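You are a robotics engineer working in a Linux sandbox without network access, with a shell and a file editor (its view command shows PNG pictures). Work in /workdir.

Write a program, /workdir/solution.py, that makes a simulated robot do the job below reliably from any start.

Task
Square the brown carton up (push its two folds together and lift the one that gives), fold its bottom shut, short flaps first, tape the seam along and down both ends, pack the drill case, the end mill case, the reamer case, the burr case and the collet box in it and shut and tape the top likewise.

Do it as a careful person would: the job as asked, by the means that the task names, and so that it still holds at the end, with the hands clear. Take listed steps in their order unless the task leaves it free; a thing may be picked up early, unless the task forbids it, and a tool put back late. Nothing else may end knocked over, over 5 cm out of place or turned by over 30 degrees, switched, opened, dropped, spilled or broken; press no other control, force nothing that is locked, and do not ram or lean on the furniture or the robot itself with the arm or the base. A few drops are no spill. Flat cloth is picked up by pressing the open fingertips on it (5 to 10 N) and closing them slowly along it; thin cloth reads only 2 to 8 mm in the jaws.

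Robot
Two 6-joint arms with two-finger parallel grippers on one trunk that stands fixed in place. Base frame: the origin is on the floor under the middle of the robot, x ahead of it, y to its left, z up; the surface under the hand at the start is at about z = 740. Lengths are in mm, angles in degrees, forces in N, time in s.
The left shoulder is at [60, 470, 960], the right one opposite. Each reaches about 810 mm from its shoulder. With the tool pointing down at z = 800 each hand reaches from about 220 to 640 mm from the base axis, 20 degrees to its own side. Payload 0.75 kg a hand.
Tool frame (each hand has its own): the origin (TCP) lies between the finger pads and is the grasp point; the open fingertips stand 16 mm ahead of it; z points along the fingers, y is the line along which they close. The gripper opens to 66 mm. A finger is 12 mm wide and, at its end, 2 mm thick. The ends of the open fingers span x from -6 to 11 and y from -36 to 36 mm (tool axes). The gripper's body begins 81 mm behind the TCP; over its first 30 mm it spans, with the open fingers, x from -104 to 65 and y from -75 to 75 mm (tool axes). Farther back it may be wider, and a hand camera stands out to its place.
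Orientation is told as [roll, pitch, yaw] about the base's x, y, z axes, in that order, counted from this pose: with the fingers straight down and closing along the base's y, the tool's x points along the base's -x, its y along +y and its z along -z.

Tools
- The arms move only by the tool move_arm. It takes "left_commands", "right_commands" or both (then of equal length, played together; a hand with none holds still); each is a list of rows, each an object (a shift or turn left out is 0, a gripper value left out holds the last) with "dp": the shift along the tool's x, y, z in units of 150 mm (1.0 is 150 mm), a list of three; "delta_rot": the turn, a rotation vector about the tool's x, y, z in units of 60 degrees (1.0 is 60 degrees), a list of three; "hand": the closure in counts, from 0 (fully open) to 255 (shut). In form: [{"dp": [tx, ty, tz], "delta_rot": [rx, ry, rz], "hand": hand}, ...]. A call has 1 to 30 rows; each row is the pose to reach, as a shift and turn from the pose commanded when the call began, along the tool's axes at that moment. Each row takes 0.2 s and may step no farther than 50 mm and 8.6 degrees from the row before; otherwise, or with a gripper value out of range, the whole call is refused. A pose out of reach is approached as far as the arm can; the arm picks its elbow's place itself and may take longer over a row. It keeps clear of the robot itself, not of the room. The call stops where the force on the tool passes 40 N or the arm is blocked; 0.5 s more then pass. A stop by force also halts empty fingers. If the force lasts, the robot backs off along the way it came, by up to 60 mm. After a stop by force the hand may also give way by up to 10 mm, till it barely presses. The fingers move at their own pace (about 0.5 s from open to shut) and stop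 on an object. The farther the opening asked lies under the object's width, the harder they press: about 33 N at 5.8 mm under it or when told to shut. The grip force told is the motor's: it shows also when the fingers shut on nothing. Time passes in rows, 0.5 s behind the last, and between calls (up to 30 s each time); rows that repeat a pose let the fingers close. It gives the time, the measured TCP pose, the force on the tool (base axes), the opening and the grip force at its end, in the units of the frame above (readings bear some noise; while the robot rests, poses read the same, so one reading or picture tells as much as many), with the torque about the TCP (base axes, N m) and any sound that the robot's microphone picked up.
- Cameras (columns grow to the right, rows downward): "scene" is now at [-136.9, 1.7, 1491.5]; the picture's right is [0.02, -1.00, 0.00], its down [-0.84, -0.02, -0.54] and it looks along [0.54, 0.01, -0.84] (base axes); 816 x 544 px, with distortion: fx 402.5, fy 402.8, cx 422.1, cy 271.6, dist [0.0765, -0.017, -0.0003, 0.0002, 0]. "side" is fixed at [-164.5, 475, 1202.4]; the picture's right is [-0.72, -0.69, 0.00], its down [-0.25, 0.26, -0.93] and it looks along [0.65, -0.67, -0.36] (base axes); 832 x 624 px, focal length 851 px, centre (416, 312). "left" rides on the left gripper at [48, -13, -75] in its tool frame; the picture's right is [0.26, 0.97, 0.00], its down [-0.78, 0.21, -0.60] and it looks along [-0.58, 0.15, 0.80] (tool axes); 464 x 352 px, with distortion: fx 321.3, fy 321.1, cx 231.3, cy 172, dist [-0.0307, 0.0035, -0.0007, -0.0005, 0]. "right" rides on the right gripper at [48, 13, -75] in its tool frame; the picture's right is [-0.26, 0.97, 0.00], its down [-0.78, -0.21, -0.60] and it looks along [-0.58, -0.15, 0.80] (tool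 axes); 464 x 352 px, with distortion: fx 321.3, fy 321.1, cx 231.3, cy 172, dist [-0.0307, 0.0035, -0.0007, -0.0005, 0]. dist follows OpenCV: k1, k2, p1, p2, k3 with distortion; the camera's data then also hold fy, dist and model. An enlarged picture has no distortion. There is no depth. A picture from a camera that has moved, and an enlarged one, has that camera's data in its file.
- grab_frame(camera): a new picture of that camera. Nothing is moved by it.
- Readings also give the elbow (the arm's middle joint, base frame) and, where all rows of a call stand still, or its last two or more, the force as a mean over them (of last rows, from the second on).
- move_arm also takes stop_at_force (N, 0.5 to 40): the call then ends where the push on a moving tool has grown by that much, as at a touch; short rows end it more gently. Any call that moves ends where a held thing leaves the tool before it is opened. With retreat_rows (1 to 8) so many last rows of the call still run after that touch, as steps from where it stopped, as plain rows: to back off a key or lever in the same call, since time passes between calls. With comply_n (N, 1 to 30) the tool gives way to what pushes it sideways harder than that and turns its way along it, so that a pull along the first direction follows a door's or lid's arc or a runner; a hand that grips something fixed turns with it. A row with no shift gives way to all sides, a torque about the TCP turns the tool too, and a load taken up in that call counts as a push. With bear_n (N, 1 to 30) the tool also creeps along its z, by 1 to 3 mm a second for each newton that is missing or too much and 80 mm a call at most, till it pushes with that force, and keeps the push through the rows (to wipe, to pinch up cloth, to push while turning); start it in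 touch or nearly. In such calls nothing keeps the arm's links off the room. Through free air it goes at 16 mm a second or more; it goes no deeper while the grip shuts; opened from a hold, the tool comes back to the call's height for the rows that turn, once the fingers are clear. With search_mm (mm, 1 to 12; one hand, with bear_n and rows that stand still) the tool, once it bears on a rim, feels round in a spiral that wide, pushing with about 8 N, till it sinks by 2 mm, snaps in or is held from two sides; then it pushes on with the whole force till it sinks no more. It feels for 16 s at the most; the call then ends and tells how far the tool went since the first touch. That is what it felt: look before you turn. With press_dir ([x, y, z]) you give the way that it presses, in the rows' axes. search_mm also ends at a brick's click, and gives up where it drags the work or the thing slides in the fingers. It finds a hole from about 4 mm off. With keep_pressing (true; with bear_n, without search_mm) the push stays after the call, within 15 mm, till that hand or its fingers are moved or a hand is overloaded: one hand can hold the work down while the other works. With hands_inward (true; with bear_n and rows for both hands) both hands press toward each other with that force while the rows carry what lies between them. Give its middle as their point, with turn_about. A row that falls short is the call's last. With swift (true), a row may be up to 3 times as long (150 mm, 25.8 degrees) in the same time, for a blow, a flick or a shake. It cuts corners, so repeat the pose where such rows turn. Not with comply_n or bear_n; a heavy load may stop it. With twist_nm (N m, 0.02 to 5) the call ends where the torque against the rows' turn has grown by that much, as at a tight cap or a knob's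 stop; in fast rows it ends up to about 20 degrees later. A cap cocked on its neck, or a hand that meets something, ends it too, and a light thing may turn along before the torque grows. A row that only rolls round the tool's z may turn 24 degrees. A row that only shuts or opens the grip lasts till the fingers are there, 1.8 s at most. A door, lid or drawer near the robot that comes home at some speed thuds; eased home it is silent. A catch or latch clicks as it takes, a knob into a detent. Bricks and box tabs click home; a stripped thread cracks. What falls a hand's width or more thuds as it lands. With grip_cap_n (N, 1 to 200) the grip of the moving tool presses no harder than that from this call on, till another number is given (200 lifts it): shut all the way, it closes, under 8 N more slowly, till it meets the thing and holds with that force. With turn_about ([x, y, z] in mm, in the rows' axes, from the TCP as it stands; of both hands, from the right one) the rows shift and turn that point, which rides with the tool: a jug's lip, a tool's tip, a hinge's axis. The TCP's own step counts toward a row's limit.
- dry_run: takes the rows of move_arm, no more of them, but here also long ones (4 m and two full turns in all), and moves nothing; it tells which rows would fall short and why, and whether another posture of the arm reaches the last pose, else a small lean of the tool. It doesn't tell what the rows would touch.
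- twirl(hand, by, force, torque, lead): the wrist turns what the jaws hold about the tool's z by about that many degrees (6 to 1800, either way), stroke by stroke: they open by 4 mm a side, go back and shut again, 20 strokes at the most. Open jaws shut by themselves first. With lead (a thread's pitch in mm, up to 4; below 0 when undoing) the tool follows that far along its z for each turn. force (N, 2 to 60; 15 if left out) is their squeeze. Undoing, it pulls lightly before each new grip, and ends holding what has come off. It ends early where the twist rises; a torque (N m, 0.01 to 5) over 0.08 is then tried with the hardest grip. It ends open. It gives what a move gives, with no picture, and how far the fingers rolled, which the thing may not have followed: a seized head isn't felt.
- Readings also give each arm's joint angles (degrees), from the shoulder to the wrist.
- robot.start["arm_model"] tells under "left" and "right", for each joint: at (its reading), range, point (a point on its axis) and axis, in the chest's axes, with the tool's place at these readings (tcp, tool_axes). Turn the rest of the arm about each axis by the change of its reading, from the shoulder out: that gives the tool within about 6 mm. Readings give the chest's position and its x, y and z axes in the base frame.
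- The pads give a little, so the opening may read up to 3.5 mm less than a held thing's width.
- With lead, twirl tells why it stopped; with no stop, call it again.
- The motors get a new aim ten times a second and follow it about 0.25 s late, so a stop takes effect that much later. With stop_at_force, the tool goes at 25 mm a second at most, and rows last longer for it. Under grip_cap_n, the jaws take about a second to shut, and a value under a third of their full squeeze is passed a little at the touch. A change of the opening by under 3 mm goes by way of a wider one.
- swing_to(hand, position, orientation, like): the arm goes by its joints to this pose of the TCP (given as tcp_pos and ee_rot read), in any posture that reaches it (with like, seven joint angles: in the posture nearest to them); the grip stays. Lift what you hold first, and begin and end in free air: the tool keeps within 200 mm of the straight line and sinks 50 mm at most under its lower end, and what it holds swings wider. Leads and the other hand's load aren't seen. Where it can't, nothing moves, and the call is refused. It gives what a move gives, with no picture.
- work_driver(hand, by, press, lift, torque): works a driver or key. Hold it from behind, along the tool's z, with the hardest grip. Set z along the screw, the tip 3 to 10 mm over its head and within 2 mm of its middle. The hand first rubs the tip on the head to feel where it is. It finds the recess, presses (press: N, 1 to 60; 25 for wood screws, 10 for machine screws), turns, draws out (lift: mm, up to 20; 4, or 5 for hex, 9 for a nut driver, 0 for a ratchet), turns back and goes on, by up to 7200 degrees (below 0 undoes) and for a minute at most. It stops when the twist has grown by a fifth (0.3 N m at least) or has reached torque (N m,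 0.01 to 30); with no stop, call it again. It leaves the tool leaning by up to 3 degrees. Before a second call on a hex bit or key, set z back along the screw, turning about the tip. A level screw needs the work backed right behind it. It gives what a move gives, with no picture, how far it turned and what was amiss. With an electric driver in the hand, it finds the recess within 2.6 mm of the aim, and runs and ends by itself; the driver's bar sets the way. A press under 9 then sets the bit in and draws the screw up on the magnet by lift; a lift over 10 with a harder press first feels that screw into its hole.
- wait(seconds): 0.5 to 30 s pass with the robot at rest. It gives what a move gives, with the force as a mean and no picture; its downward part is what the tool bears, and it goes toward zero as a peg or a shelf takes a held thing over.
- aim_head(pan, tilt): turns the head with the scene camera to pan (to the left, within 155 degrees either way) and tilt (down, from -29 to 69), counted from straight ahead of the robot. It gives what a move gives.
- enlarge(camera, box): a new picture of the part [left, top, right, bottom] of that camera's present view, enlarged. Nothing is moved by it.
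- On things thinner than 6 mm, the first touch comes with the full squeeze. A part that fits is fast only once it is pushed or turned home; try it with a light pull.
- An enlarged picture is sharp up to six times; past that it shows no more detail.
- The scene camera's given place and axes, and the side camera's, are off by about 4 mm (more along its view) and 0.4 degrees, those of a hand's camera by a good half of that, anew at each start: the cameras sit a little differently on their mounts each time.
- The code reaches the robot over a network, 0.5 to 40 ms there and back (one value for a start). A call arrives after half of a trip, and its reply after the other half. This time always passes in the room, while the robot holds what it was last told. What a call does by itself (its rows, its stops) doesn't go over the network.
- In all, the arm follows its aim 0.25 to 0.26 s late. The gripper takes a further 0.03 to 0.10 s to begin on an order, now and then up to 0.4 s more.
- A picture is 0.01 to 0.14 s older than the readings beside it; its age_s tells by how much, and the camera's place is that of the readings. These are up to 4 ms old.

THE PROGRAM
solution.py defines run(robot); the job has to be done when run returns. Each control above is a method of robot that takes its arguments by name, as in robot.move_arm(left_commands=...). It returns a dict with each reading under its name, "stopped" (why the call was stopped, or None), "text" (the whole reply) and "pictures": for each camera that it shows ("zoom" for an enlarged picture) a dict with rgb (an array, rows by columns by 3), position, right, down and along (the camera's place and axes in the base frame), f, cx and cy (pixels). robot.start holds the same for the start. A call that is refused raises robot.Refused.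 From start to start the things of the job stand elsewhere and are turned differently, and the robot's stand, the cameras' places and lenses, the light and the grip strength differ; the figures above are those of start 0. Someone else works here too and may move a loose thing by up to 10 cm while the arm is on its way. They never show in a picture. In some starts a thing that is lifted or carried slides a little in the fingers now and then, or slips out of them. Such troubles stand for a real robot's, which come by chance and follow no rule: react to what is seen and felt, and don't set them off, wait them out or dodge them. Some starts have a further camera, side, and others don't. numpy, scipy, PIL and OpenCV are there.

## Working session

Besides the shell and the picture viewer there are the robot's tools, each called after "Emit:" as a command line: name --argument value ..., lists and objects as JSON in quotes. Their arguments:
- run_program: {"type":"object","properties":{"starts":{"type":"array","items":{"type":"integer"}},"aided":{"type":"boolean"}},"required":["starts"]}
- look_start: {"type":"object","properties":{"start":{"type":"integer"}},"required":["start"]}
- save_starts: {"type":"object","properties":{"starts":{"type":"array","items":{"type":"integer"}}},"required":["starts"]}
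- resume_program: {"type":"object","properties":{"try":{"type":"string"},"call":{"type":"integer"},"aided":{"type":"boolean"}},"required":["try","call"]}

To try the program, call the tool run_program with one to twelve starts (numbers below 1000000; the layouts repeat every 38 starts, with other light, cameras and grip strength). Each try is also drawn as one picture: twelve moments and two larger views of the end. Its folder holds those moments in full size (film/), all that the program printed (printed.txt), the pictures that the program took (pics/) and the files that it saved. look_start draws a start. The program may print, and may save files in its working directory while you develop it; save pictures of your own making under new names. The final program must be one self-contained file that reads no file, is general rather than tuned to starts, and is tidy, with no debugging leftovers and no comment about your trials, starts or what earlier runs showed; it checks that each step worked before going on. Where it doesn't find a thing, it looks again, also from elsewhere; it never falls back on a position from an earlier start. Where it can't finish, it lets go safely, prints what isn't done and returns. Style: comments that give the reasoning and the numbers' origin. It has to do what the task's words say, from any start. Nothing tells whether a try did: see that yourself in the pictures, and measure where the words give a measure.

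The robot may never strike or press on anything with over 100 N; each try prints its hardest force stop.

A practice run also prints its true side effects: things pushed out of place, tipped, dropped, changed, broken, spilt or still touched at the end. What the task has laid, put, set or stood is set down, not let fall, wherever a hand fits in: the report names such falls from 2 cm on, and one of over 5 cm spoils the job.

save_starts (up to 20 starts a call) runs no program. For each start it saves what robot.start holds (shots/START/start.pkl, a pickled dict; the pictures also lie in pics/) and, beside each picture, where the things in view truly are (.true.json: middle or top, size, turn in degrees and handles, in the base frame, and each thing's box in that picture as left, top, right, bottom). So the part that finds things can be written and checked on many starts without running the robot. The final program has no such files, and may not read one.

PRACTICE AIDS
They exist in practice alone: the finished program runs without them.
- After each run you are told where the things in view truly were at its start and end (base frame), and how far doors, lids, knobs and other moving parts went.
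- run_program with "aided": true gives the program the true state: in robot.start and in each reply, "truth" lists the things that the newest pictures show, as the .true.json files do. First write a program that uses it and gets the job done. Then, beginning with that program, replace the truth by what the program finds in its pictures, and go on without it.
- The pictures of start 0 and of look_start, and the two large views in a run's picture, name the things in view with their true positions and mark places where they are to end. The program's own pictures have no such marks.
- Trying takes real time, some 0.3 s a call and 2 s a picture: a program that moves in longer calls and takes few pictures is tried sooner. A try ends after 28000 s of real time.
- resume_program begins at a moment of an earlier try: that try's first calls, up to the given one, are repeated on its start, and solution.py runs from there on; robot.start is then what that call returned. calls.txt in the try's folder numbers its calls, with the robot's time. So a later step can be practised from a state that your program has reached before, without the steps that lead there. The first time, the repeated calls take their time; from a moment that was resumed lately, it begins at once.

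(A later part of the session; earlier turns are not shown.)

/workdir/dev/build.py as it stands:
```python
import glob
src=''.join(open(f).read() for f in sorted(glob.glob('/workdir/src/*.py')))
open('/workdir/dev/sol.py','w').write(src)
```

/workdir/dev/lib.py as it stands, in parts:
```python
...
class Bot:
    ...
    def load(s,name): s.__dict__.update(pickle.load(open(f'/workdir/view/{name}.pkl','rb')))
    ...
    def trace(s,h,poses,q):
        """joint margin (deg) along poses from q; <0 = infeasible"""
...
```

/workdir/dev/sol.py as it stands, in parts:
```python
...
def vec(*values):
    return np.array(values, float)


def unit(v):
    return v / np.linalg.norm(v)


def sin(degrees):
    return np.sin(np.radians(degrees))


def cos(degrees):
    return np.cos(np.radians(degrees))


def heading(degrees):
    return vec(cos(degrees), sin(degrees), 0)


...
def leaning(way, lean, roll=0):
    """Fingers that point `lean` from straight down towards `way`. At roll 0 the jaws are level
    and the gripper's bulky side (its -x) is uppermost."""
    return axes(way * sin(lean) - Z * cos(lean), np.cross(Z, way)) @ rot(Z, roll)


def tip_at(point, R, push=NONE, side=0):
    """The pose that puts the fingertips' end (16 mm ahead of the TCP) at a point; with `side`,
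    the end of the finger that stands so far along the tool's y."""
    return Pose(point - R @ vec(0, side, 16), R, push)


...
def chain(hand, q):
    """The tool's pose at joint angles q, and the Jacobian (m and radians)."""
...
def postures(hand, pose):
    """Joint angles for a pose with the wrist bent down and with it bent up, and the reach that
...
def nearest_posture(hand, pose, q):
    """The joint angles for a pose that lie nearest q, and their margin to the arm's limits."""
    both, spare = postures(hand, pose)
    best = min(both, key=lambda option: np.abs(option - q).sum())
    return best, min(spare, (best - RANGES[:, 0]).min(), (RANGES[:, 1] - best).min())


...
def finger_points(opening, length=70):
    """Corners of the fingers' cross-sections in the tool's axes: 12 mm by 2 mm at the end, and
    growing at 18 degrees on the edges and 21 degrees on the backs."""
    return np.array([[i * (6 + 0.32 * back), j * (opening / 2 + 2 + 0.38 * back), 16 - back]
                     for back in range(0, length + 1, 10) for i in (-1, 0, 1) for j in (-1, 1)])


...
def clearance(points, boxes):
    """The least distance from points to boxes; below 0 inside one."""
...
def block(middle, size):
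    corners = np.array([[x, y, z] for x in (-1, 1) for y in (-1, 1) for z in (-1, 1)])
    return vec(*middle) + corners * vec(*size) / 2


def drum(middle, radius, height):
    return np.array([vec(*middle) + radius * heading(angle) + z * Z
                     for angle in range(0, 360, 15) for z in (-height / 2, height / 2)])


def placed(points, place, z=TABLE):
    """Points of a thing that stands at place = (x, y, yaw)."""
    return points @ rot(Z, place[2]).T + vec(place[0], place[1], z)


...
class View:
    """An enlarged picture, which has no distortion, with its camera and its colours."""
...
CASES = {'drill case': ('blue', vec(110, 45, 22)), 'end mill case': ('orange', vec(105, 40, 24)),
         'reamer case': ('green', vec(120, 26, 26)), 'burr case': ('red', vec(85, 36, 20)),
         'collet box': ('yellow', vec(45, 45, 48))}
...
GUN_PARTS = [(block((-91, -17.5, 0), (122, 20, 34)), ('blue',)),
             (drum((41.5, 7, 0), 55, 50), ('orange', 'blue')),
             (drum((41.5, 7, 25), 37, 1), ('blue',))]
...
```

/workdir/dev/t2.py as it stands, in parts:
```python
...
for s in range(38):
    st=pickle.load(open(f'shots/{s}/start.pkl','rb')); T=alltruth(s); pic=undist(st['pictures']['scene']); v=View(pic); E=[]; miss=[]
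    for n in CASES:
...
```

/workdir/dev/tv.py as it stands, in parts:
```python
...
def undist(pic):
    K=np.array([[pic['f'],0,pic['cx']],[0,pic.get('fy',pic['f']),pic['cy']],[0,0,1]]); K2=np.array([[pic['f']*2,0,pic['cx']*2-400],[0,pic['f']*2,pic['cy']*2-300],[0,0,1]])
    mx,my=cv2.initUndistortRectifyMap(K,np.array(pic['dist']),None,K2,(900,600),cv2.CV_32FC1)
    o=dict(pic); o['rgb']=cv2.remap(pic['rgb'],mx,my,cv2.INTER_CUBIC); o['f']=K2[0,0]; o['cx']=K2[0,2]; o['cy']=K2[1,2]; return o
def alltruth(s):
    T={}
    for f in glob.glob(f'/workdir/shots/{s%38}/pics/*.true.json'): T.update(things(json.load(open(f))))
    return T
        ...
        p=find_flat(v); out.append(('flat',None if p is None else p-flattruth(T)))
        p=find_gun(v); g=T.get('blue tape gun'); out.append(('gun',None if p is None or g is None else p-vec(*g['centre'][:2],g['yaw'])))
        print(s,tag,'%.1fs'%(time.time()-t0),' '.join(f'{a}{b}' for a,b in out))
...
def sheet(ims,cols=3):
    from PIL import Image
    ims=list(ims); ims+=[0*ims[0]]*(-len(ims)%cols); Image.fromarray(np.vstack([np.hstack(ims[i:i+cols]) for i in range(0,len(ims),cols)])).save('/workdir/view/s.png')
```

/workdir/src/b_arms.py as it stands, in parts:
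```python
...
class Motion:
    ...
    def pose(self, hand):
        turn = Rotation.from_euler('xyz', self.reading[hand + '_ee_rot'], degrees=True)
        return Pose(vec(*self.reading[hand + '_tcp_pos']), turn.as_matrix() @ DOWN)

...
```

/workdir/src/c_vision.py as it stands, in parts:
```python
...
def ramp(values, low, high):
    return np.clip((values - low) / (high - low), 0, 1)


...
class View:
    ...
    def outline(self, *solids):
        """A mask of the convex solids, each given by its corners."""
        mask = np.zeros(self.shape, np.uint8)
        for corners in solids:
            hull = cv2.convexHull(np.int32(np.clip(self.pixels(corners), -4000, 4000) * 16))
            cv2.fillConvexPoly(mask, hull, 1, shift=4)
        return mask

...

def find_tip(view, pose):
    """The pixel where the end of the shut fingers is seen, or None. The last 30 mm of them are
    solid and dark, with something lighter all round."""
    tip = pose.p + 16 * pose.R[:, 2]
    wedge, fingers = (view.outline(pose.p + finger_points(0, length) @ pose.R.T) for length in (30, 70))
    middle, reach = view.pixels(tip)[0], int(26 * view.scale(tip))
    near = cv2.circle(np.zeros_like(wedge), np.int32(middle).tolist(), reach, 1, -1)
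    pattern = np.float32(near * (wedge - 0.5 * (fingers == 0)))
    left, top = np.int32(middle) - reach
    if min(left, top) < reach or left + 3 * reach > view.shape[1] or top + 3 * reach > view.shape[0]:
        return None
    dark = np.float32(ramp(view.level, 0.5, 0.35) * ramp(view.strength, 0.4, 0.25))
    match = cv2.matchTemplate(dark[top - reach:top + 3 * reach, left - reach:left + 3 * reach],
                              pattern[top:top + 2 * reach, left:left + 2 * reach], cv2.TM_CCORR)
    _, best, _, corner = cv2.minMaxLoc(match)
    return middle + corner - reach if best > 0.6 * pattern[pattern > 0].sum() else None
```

View /workdir/view/s.png

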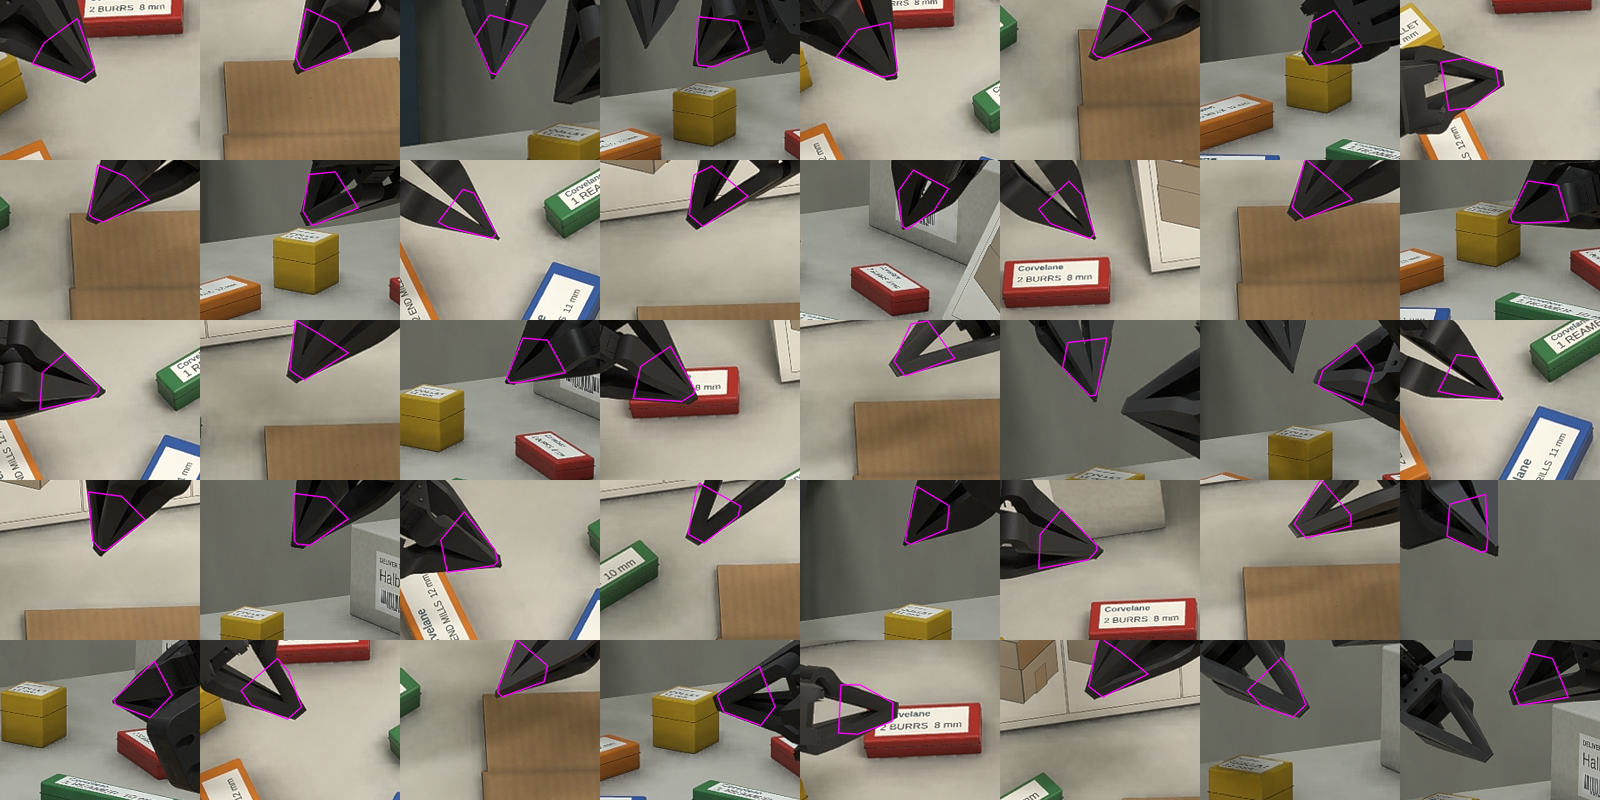

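```bash
cd /workdir; python3 - <<'EOF'
s=open('src/c_vision.py').read()
a=s.index("def find_tip(")
s=s[:a]+'''def find_tip(view, pose):
    """The pixel where the end of the shut fingers is seen, or None. They make a dark wedge, once
    the openings in their frames are filled, with something lighter all round."""
    tip = pose.p + 16 * pose.R[:, 2]
    wedge, fingers = (view.outline(pose.p + finger_points(0, length) @ pose.R.T) for length in (30, 70))
    middle, scale = view.pixels(tip)[0], view.scale(tip)
    reach = int(28 * scale)
    near = cv2.circle(np.zeros_like(wedge), np.int32(middle).tolist(), reach, 1, -1)
    pattern = np.float32(near * (wedge - 0.5 * (fingers == 0)))
    left, top = np.int32(middle) - reach
    if min(left, top) < reach or left + 3 * reach > view.shape[1] or top + 3 * reach > view.shape[0]:
        return None
    dark = np.float32(ramp(view.level, 0.5, 0.35) * ramp(view.strength, 0.4, 0.25))
    filled = cv2.morphologyEx(dark, cv2.MORPH_CLOSE,
                              cv2.getStructuringElement(cv2.MORPH_ELLIPSE, (reach // 2,) * 2))
    match = cv2.matchTemplate(filled[top - reach:top + 3 * reach, left - reach:left + 3 * reach],
                              pattern[top:top + 2 * reach, left:left + 2 * reach], cv2.TM_CCORR)
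    _, best, _, corner = cv2.minMaxLoc(match)
    if best < 0.7 * pattern[pattern > 0].sum():
        return None
    pixels = np.argwhere(dark > 0.5)[:, ::-1]
    pixels = pixels[np.linalg.norm(pixels - (middle + corner - reach), axis=1) < 10 * scale]
    ahead = pixels @ unit(middle - view.pixels(pose.p)[0])
    return pixels[ahead > ahead.max() - 3 * scale].mean(0) if len(pixels) else None
'''
open('src/c_vision.py','w').write(s)
EOF
python3 dev/build.py; python3 dev/t3.py; cat > dev/t4.py <<'EOF'
from tv import *
from scipy.optimize import least_squares
D=pickle.load(open('view/cal.pkl','rb'))
def px(pic,m,P):
    fr=np.column_stack([pic[k] for k in('right','down','along')]); l=(P-pic['position']-fr@m[:3])@fr@Rotation.from_rotvec(m[3:],degrees=True).as_matrix()
    return (vec(pic['cx'],pic['cy'])+pic['f']*l[:2]/l[2])/(pic['f']/((P-pic['position'])@fr[:,2]))
def lin(pic,P):
    b=px(pic,np.zeros(6),P); Jm=np.column_stack([(px(pic,1e-3*e,P)-b)/1e-3 for e in np.eye(6)]); fr=np.column_stack([pic[k] for k in('right','down','along')])
    return b,Jm,-Jm[:,:3]@fr.T
def solve(model,verbose=False):
    rows=[];ys=[];meta=[]; names={}
    def col(n,sig): names.setdefault(n,(len(names),sig)); return names[n][0]
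    for s,(obs,tips) in D.items():
        for c,pic,u,P in obs:
            b,Jm,Jp=lin(pic,P)
            for k in (0,1): rows.append({col((s,c,i),[4,4,6,.4,.4,.4][i]):Jm[k,i] for i in range(6)}); ys.append((u-b)[k]); meta.append(('obj',s,c))
        for c,pic,u,h,P,q in tips:
            tp=P.p+16*P.R[:,2]; b,Jm,Jp=lin(pic,tp); _,J=chain(h,q); Jq=np.radians(J[:3]*1000+np.cross(J[3:].T,16*P.R[:,2]).T)
            for k in (0,1):
                r={col((s,c,i),[4,4,6,.4,.4,.4][i]):Jm[k,i] for i in range(6)}
                for n,sig,d in model(s,h,P,q,Jq,J): r[col(n,sig)]=Jp[k]@d
                rows.append(r); ys.append((u-b)[k]); meta.append(('tip',s,c))
    A=np.zeros((len(rows),len(names))); 
    for i,r in enumerate(rows):
        for j,v in r.items(): A[i,j]=v
    y=np.array(ys); sig=np.array([v[1] for v in names.values()]); w=np.ones(len(y))
    for _ in range(15):
        x=np.linalg.solve(A.T@(A*w[:,None])/1.2**2+np.diag(1/sig**2),A.T@(w*y)/1.2**2); r=y-A@x; w=1/(1+(r/2.5)**2)
    for kind in (('obj','scene'),('tip','scene'),('tip','side')):
        k=np.array([(m[0],m[2])==kind for m in meta]); print('  ',kind,k.sum(),'abs resid p50/80/95',np.percentile(np.abs(r[k]),[50,80,95]),end='')
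    print(); return {n:x[v[0]] for n,v in names.items()}
tool=lambda s,h,P,q,Jq,J:[(('tool',i),3,P.R[:,i]) for i in range(3)]
const=lambda s,h,P,q,Jq,J:tool(s,h,P,q,Jq,J)+[((s,h,'c',i),8,np.eye(3)[i]) for i in range(3)]
joint=lambda s,h,P,q,Jq,J:tool(s,h,P,q,Jq,J)+[((s,h,'q',i),2,Jq[:,i]) for i in range(5)]
def grav(s,h,P,q,Jq,J): return joint(s,h,P,q,Jq,J)+[(('g',n),2,Jq[:,i]*v) for n,i,v in (('2a',1,sin(q[1]+11.3)),('2b',1,sin(q[1]+q[2])),('3',2,sin(q[1]+q[2])),('4',3,J[2,3]*5),('5',4,J[2,4]*5))]
def full(s,h,P,q,Jq,J): return grav(s,h,P,q,Jq,J)+[((s,h,'t',i),3,P.R[:,i]) for i in range(3)]
def full2(s,h,P,q,Jq,J): return grav(s,h,P,q,Jq,J)+[((s,h,'c',i),3,np.eye(3)[i]) for i in range(3)]
def full3(s,h,P,q,Jq,J): return grav(s,h,P,q,Jq,J)+[((s,h,'s',i),1,Jq[:,i]*sin(q[i])) for i in range(5)]+[((s,h,'k',i),1,Jq[:,i]*cos(q[i])) for i in range(5)]
if __name__=='__main__':
  for m in (tool,const,joint,grav,full,full2,full3):
    x=solve(m)
    if m in (grav,full,full2):
        print({k:round(float(v),2) for k,v in x.items() if k[0] in('tool','g')})
        for s in D: print('     ',s,[(h[0],np.round([x[s,h,'q',i] for i in range(5)],2).tolist(),np.round([x.get((s,h,'t',i),x.get((s,h,'c',i),0)) for i in range(3)],1).tolist()) for h in HANDS])
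EOF
python3 dev/t4.py
```

```text
5 14 63
15 15 45
16 12 53
25 14 33
   ('obj', 'scene') 94 abs resid p50/80/95 [1.2 2.1 3.8]   ('tip', 'scene') 256 abs resid p50/80/95 [1.7 4.2 9.5]   ('tip', 'side') 132 abs resid p50/80/95 [2.  4.6 7.3]
   ('obj', 'scene') 94 abs resid p50/80/95 [0.3 0.6 1.1]   ('tip', 'scene') 256 abs resid p50/80/95 [1.2 3.7 7.4]   ('tip', 'side') 132 abs resid p50/80/95 [1.4 3.2 7.4]
   ('obj', 'scene') 94 abs resid p50/80/95 [0.3 0.6 1.1]   ('tip', 'scene') 256 abs resid p50/80/95 [0.5 1.  1.6]   ('tip', 'side') 132 abs resid p50/80/95 [0.7 1.3 2.1]
   ('obj', 'scene') 94 abs resid p50/80/95 [0.3 0.6 1.1]   ('tip', 'scene') 256 abs resid p50/80/95 [0.5 1.1 1.6]   ('tip', 'side') 132 abs resid p50/80/95 [0.8 1.3 2.1]
{('tool', 0): 3.29, ('tool', 1): 0.1, ('tool', 2): -0.68, ('g', '2a'): -0.26, ('g', '2b'): 0.5, ('g', '3'): -0.39, ('g', '4'): -0.11, ('g', '5'): -0.2}
      5 [('l', [0.31, -0.42, 0.53, -1.31, 0.18], [0, 0, 0]), ('r', [0.53, 0.45, -1.34, -1.81, 3.44], [0, 0, 0])]
      15 [('l', [0.46, 0.54, -0.76, -1.93, 1.55], [0, 0, 0]), ('r', [0.57, 0.34, -0.58, -2.23, 1.68], [0, 0, 0])]
      16 [('l', [-0.07, 0.04, -0.16, -0.34, 0.65], [0, 0, 0]), ('r', [-1.35, -0.09, 0.06, 2.74, 0.78], [0, 0, 0])]
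      25 [('l', [-0.68, -0.41, 1.03, 1.51, -2.12], [0, 0, 0]), ('r', [-1.62, -0.13, -0.25, 2.88, 1.42], [0, 0, 0])]
   ('obj', 'scene') 94 abs resid p50/80/95 [0.3 0.6 1.1]   ('tip', 'scene') 256 abs resid p50/80/95 [0.4 1.  1.4]   ('tip', 'side') 132 abs resid p50/80/95 [0.7 1.2 1.9]
{('tool', 0): 2.89, ('tool', 1): 0.12, ('tool', 2): -0.54, ('g', '2a'): -0.23, ('g', '2b'): 0.5, ('g', '3'): -0.38, ('g', '4'): -0.11, ('g', '5'): -0.32}
      5 [('l', [0.35, -0.47, 0.58, -1.25, 0.19], [0.9, 0.0, -0.6]), ('r', [0.55, 0.28, -1.28, -1.91, 3.43], [0.6, -0.0, 0.2])]
      15 [('l', [0.57, 0.89, -1.15, -2.0, 1.66], [0.6, 0.8, -2.3]), ('r', [0.45, 0.23, -0.59, -2.28, 1.71], [0.4, -0.4, 1.2])]
      16 [('l', [-0.07, -0.1, -0.08, -0.4, 0.64], [0.4, -0.0, 0.3]), ('r', [-1.3, -0.14, 0.11, 2.8, 0.8], [0.0, 0.2, -0.6])]
      25 [('l', [-0.74, -0.58, 1.14, 1.43, -2.22], [-0.4, -0.6, 0.9]), ('r', [-1.65, -0.19, -0.24, 2.9, 1.41], [0.4, 0.1, 0.4])]
   ('obj', 'scene') 94 abs resid p50/80/95 [0.3 0.6 1. ]   ('tip', 'scene') 256 abs resid p50/80/95 [0.4 0.9 1.5]   ('tip', 'side') 132 abs resid p50/80/95 [0.7 1.2 2. ]
{('tool', 0): 3.27, ('tool', 1): 0.07, ('tool', 2): -1.16, ('g', '2a'): -0.23, ('g', '2b'): 0.38, ('g', '3'): -0.23, ('g', '4'): -0.38, ('g', '5'): -0.18}
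      5 [('l', [0.48, -0.19, 0.4, -1.17, 0.18], [1.7, 0.7, 0.9]), ('r', [0.82, 0.46, -1.02, -1.8, 3.44], [4.8, 0.0, 1.3])]
      15 [('l', [0.5, 0.16, -0.04, -1.95, 1.51], [4.2, -2.4, -0.0]), ('r', [0.42, 0.22, -0.14, -2.35, 1.72], [2.2, 3.3, 0.4])]
      16 [('l', [0.02, 0.19, -0.38, -0.17, 0.65], [-0.2, 0.4, 0.5]), ('r', [-1.34, -0.16, 0.12, 2.85, 0.77], [0.3, 0.8, -0.1])]
      25 [('l', [-0.51, -0.28, 0.6, 1.87, -2.14], [-0.9, 1.9, -0.8]), ('r', [-1.41, -0.0, -0.16, 2.9, 1.43], [2.4, -0.0, 1.1])]
   ('obj', 'scene') 94 abs resid p50/80/95 [0.3 0.6 1. ]   ('tip', 'scene') 256 abs resid p50/80/95 [0.4 0.9 1.4]   ('tip', 'side') 132 abs resid p50/80/95 [0.7 1.2 1.9]
```

```bash
cd /workdir; cat > dev/t5.py <<'EOF'
from t4 import *
pic=D[5][0][0][1]; rng=np.random.default_rng(2); cam=pic['position']
def Jq(h,q,off):
    P,J=chain(h,q); return P.p+P.R@off,np.radians(J[:3]*1000+np.cross(J[3:].T,P.R@off).T)
def pose(h,c): s=-MIRROR[h]; return tip_at(vec(c[0],s*c[1],c[2]),leaning(heading(s*c[3]),c[4],s*c[5]))
def info(c):
    I=np.zeros((18,18)); qs=[]
    for k,h in enumerate(HANDS):
        P=pose(h,c); q=postures(h,P)[0][c[6]<0]; qs.append(q)
        if nearest_posture(h,P,q)[1]<10 or abs(q[4])<15 or clearance(P.p+np.vstack([BODY,finger_points(66)])@P.R.T,[PLATE,Box(vec(400,0,700),np.eye(3),vec(900,900,125)),Box(vec(800,0,800),np.eye(3),vec(235,900,220))])<8: return None
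        if (-MIRROR[h]*(P.p+BODY@P.R.T)[:,1]).min()<45: return None
        for sd in (-1,1):
            tp,J=Jq(h,q,vec(3,34*sd,16)); r=unit(cam-tp); F=finger_points(66); B=P.p+np.vstack([BODY,F[F[:,1]*sd<0]])@P.R.T; d=B-tp
            if np.linalg.norm(d-np.outer(d@r,r),axis=1).min()<36 or abs(r@P.R[:,2])>.65: return None
            b,Jm,Jp=lin(pic,tp); A=np.zeros((2,18)); A[:,:6]=Jm; A[:,6+6*k:12+6*k]=Jp@J; I+=A.T@A/1.2**2
    return I
C=[]
while len(C)<500:
    c=(rng.integers(30,51)*10,rng.integers(9,33)*10,rng.integers(83,96)*10,rng.integers(-15,3)*10,rng.integers(3,10)*10,rng.integers(-6,6)*30,rng.choice([-1,1,1])); I=info(c)
    if I is not None: C.append((c,I))
T=[]
while len(T)<300:
    k=rng.integers(2); h=HANDS[k]; tp=vec(rng.uniform(280,550),rng.uniform(-100,250) if k==0 else rng.uniform(-600,0),rng.choice([750,840,910]))
    P=tip_at(tp,leaning(heading(MIRROR[h]*rng.uniform(0,140)),rng.uniform(0,70),rng.uniform(-180,180))); q=postures(h,P)[0][0]
    if nearest_posture(h,P,q)[1]<0: continue
    _,J=Jq(h,q,vec(0,0,16)); b,Jm,Jp=lin(pic,tp); A=np.zeros((3,18)); A[:,6+6*k:12+6*k]=J; A[:2,:6]=np.linalg.solve(Jp[:,:2],Jm); T.append(A)
T=np.array(T); P0=np.diag(1/np.r_[4,4,6,.4,.4,.4,[1,.5,.8,2,2,2.5]*2]**2); M=np.einsum('nij,nik->jk',T,T)/len(T); M[11,11]+=1; M[17,17]+=1
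cost=lambda S:np.trace(np.linalg.inv(P0+sum(C[i][1] for i in S))@M)
def rep(S):
    V=np.linalg.inv(P0+sum(C[i][1] for i in S)); return np.sqrt(np.einsum('nij,jk,nik->i',T,V,T)/len(T)),np.sqrt(np.diag(V))[6:12].round(2).tolist()
print(0,rep([]))
for n in (3,4,6,8):
    S=list(range(n))
    for it in range(3):
        for j in range(n): S[j]=min(range(len(C)),key=lambda i:cost(S[:j]+[i]+S[j+1:])+(9 if i in S[:j]+S[j+1:] else 0))
    print(n,rep(S),[tuple(map(int,C[i][0])) for i in S])
EOF
python3 dev/t5.py
```

```text
Traceback (most recent call last):
  File "/workdir/dev/t5.py", line 19, in <module>
    c=(rng.integers(30,51)*10,rng.integers(9,33)*10,rng.integers(83,96)*10,rng.integers(-15,3)*10,rng.integers(3,10)*10,rng.integers(-6,6)*30,rng.choice([-1,1,1])); I=info(c)
                                                                                                                                                                       ~~~~^^^
  File "/workdir/dev/t5.py", line 9, in info
    P=pose(h,c); q=postures(h,P)[0][c[6]<0]; qs.append(q)
                   ~~~~~~~~~~~~~~~~^^^^^^^^
TypeError: list indices must be integers or slices, not numpy.bool
```

```bash
cd /workdir; sed -i 's/\[c\[6\]<0\]/[int(c[6]<0)]/' dev/t5.py; time python3 dev/t5.py
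```

```text
0 (array([13.5, 12.1,  7.2]), [1.0, 0.5, 0.8, 2.0, 2.0, 2.5])
3 (array([2.3, 1.7, 2.4]), [0.27, 0.4, 0.44, 0.21, 0.21, 1.0]) [(320, 320, 940, -70, 90, -90, 1), (420, 100, 900, -100, 30, 30, -1), (500, 310, 950, -20, 90, 90, -1)]
4 (array([1.9, 1.4, 2. ]), [0.21, 0.28, 0.22, 0.23, 0.16, 0.91]) [(300, 260, 940, -100, 30, -180, 1), (320, 320, 940, -70, 90, -90, 1), (490, 120, 940, -60, 90, -90, -1), (310, 150, 840, -100, 30, 0, -1)]
6 (array([1.6, 1.1, 1.8]), [0.16, 0.25, 0.17, 0.14, 0.14, 0.74]) [(320, 320, 940, -70, 90, -90, 1), (420, 100, 850, -80, 50, 0, -1), (310, 220, 940, -10, 90, 60, 1), (420, 100, 900, -100, 30, 30, -1), (500, 310, 950, -20, 90, 90, -1), (300, 260, 940, -100, 30, -180, 1)]
8 (array([1.5, 0.9, 1.6]), [0.14, 0.22, 0.14, 0.13, 0.13, 0.66]) [(310, 220, 940, -10, 90, 60, 1), (420, 100, 850, -80, 50, 0, -1), (300, 320, 910, -70, 60, 90, 1), (300, 90, 950, -80, 60, -120, 1), (500, 310, 950, -20, 90, 90, -1), (470, 250, 850, -80, 40, -180, 1), (320, 320, 940, -70, 90, -90, 1), (420, 100, 900, -100, 30, 30, -1)]
real	0m14.670s
user	0m14.569s
sys	0m0.200s
```

```bash
cd /workdir; python3 - <<'EOF'
s=open('dev/t5.py').read()
s=s.replace("def pose(h,c): s=-MIRROR[h]; return tip_at(vec(c[0],s*c[1],c[2]),leaning(heading(s*c[3]),c[4],s*c[5]))","def pose(h,c): return tip_at(vec(*c[:3]),leaning(heading(c[3]),c[4],c[5]))")
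s=s.replace("    for k,h in enumerate(HANDS):\n        P=pose","    for k,h in [(int(c[1]<0),HANDS[int(c[1]<0)])]:\n        P=pose")
s=s.replace("if (-MIRROR[h]*(P.p+BODY@P.R.T)[:,1]).min()<45: return None","if (-MIRROR[h]*((P.p+BODY@P.R.T)[:,1]+50)).min()<45: return None")
s=s.replace("            b,Jm,Jp=lin(pic,tp); A=np.zeros((2,18))","            g=tp-r*(tp[2]-740)/r[2]\n            if not(320<g[0]<600 and -560<g[1]<205): return None\n            b,Jm,Jp=lin(pic,tp); A=np.zeros((2,18))")
s=s.replace("while len(C)<500:\n    c=(rng.integers(30,51)*10,rng.integers(9,33)*10,rng.integers(83,96)*10,rng.integers(-15,3)*10,","while len(C)<900:\n    sg=1-2*(len(C)%2); c=(rng.integers(28,51)*10,rng.integers(1,17)*10 if sg>0 else rng.integers(-45,-10)*10,rng.integers(83,100)*10,sg*rng.integers(-15,3)*10,")
s=s[:s.index("for n in (3,4,6,8)")]+'''
for n in (8,10,12):
    S=list(range(n))
    for it in range(3):
        for j in range(n): S[j]=min(range(j%2,len(C),2),key=lambda i:cost(S[:j]+[i]+S[j+1:])+(9 if i in S[:j]+S[j+1:] else 0))
    print(n,rep(S))
    for k in (0,1): print('   ',sorted([tuple(map(int,C[i][0])) for i in S[k::2]],key=lambda c:-c[6]))
'''
open('dev/t5.py','w').write(s)
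EOF
time python3 dev/t5.py
```

```text
0 (array([13.5, 12.1,  7.1]), [1.0, 0.5, 0.8, 2.0, 2.0, 2.5])
8 (array([2. , 1.3, 2.2]), [0.22, 0.3, 0.35, 0.19, 0.21, 1.03])
    [(280, 140, 880, -150, 30, -30, 1), (390, 10, 850, -110, 50, 0, 1), (300, 140, 930, -110, 80, 60, 1), (330, 20, 980, -40, 90, 60, 1)]
    [(330, -230, 920, 10, 90, -60, 1), (420, -110, 890, 80, 70, 0, 1), (430, -390, 880, 150, 30, 30, 1), (290, -350, 950, 70, 80, 0, -1)]
10 (array([1.9, 1.2, 2. ]), [0.18, 0.28, 0.24, 0.21, 0.17, 0.87])
    [(300, 20, 860, -90, 50, -150, 1), (290, 120, 970, -90, 80, -180, 1), (430, 40, 880, -100, 40, -180, 1), (330, 20, 980, -40, 90, 60, 1), (300, 140, 920, -150, 80, 60, 1)]
    [(280, -300, 990, 80, 30, 0, 1), (330, -230, 920, 10, 90, -60, 1), (430, -140, 850, 60, 60, 0, -1), (380, -420, 910, 70, 70, -180, -1), (410, -150, 860, 100, 30, 0, -1)]
12 (array([1.6, 1. , 1.8]), [0.16, 0.28, 0.27, 0.16, 0.14, 0.87])
    [(290, 110, 890, -40, 80, 30, 1), (430, 40, 880, -100, 40, -180, 1), (280, 140, 880, -150, 30, -30, 1), (300, 140, 930, -110, 80, 60, 1), (330, 20, 980, -40, 90, 60, 1), (390, 30, 840, -120, 40, 0, -1)]
    [(300, -440, 860, 60, 60, 0, 1), (350, -300, 980, 10, 90, 0, 1), (280, -120, 940, 90, 80, -180, 1), (430, -140, 850, 60, 60, 0, -1), (320, -370, 950, 60, 90, 120, -1), (430, -200, 850, 130, 30, -150, -1)]
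real	0m36.665s
user	0m35.995s
sys	0m0.281s
```

```bash
cd /workdir; cat > dev/t1.py <<'EOF'
from tv import *
ims=[]
for s in range(38):
    T=alltruth(s); st=pickle.load(open(f'shots/{s}/start.pkl','rb')); v=View(undist(st['pictures']['scene'])); pic=undist(st['pictures']['scene'])
    xs=np.arange(840,200,-5.); ys=np.arange(520,-800,-5.); G=np.stack([*np.meshgrid(xs,ys,indexing='ij'),np.full((len(xs),len(ys)),740.)],-1)
    uv=v.pixels(G.reshape(-1,3)).reshape(len(xs),len(ys),2).astype(np.float32); im=cv2.remap(pic['rgb'],uv[...,0],uv[...,1],cv2.INTER_LINEAR)
    f=lambda P:np.int32(np.column_stack([(520-P[:,1])/5,(840-P[:,0])/5]))
    for n,(c,sz) in CASES.items(): cv2.polylines(im,[cv2.convexHull(f(placed(block((0,0,0),sz),vec(*T[n]['centre'][:2],T[n]['yaw']))))],True,(0,255,255))
    if 'blue tape gun' in T: g=T['blue tape gun']; [cv2.polylines(im,[cv2.convexHull(f(placed(P,vec(*g['centre'][:2],g['yaw']))))],True,(0,0,255)) for P in (GUN_PARTS[0][0],GUN_PARTS[1][0],drum((141,-50,0),12,1))]
    cv2.polylines(im,[cv2.convexHull(f(block((400,-250,0),(246,350,0))))],True,(255,0,255)); cv2.polylines(im,[cv2.convexHull(f(block((352,0,0),(156,206,0))))],True,(255,255,0))
    cv2.putText(im,str(s),(2,12),0,.45,(255,255,0)); ims.append(im)
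sheet(ims,6)
EOF
python3 dev/t1.py
```

```text
(no output)
```

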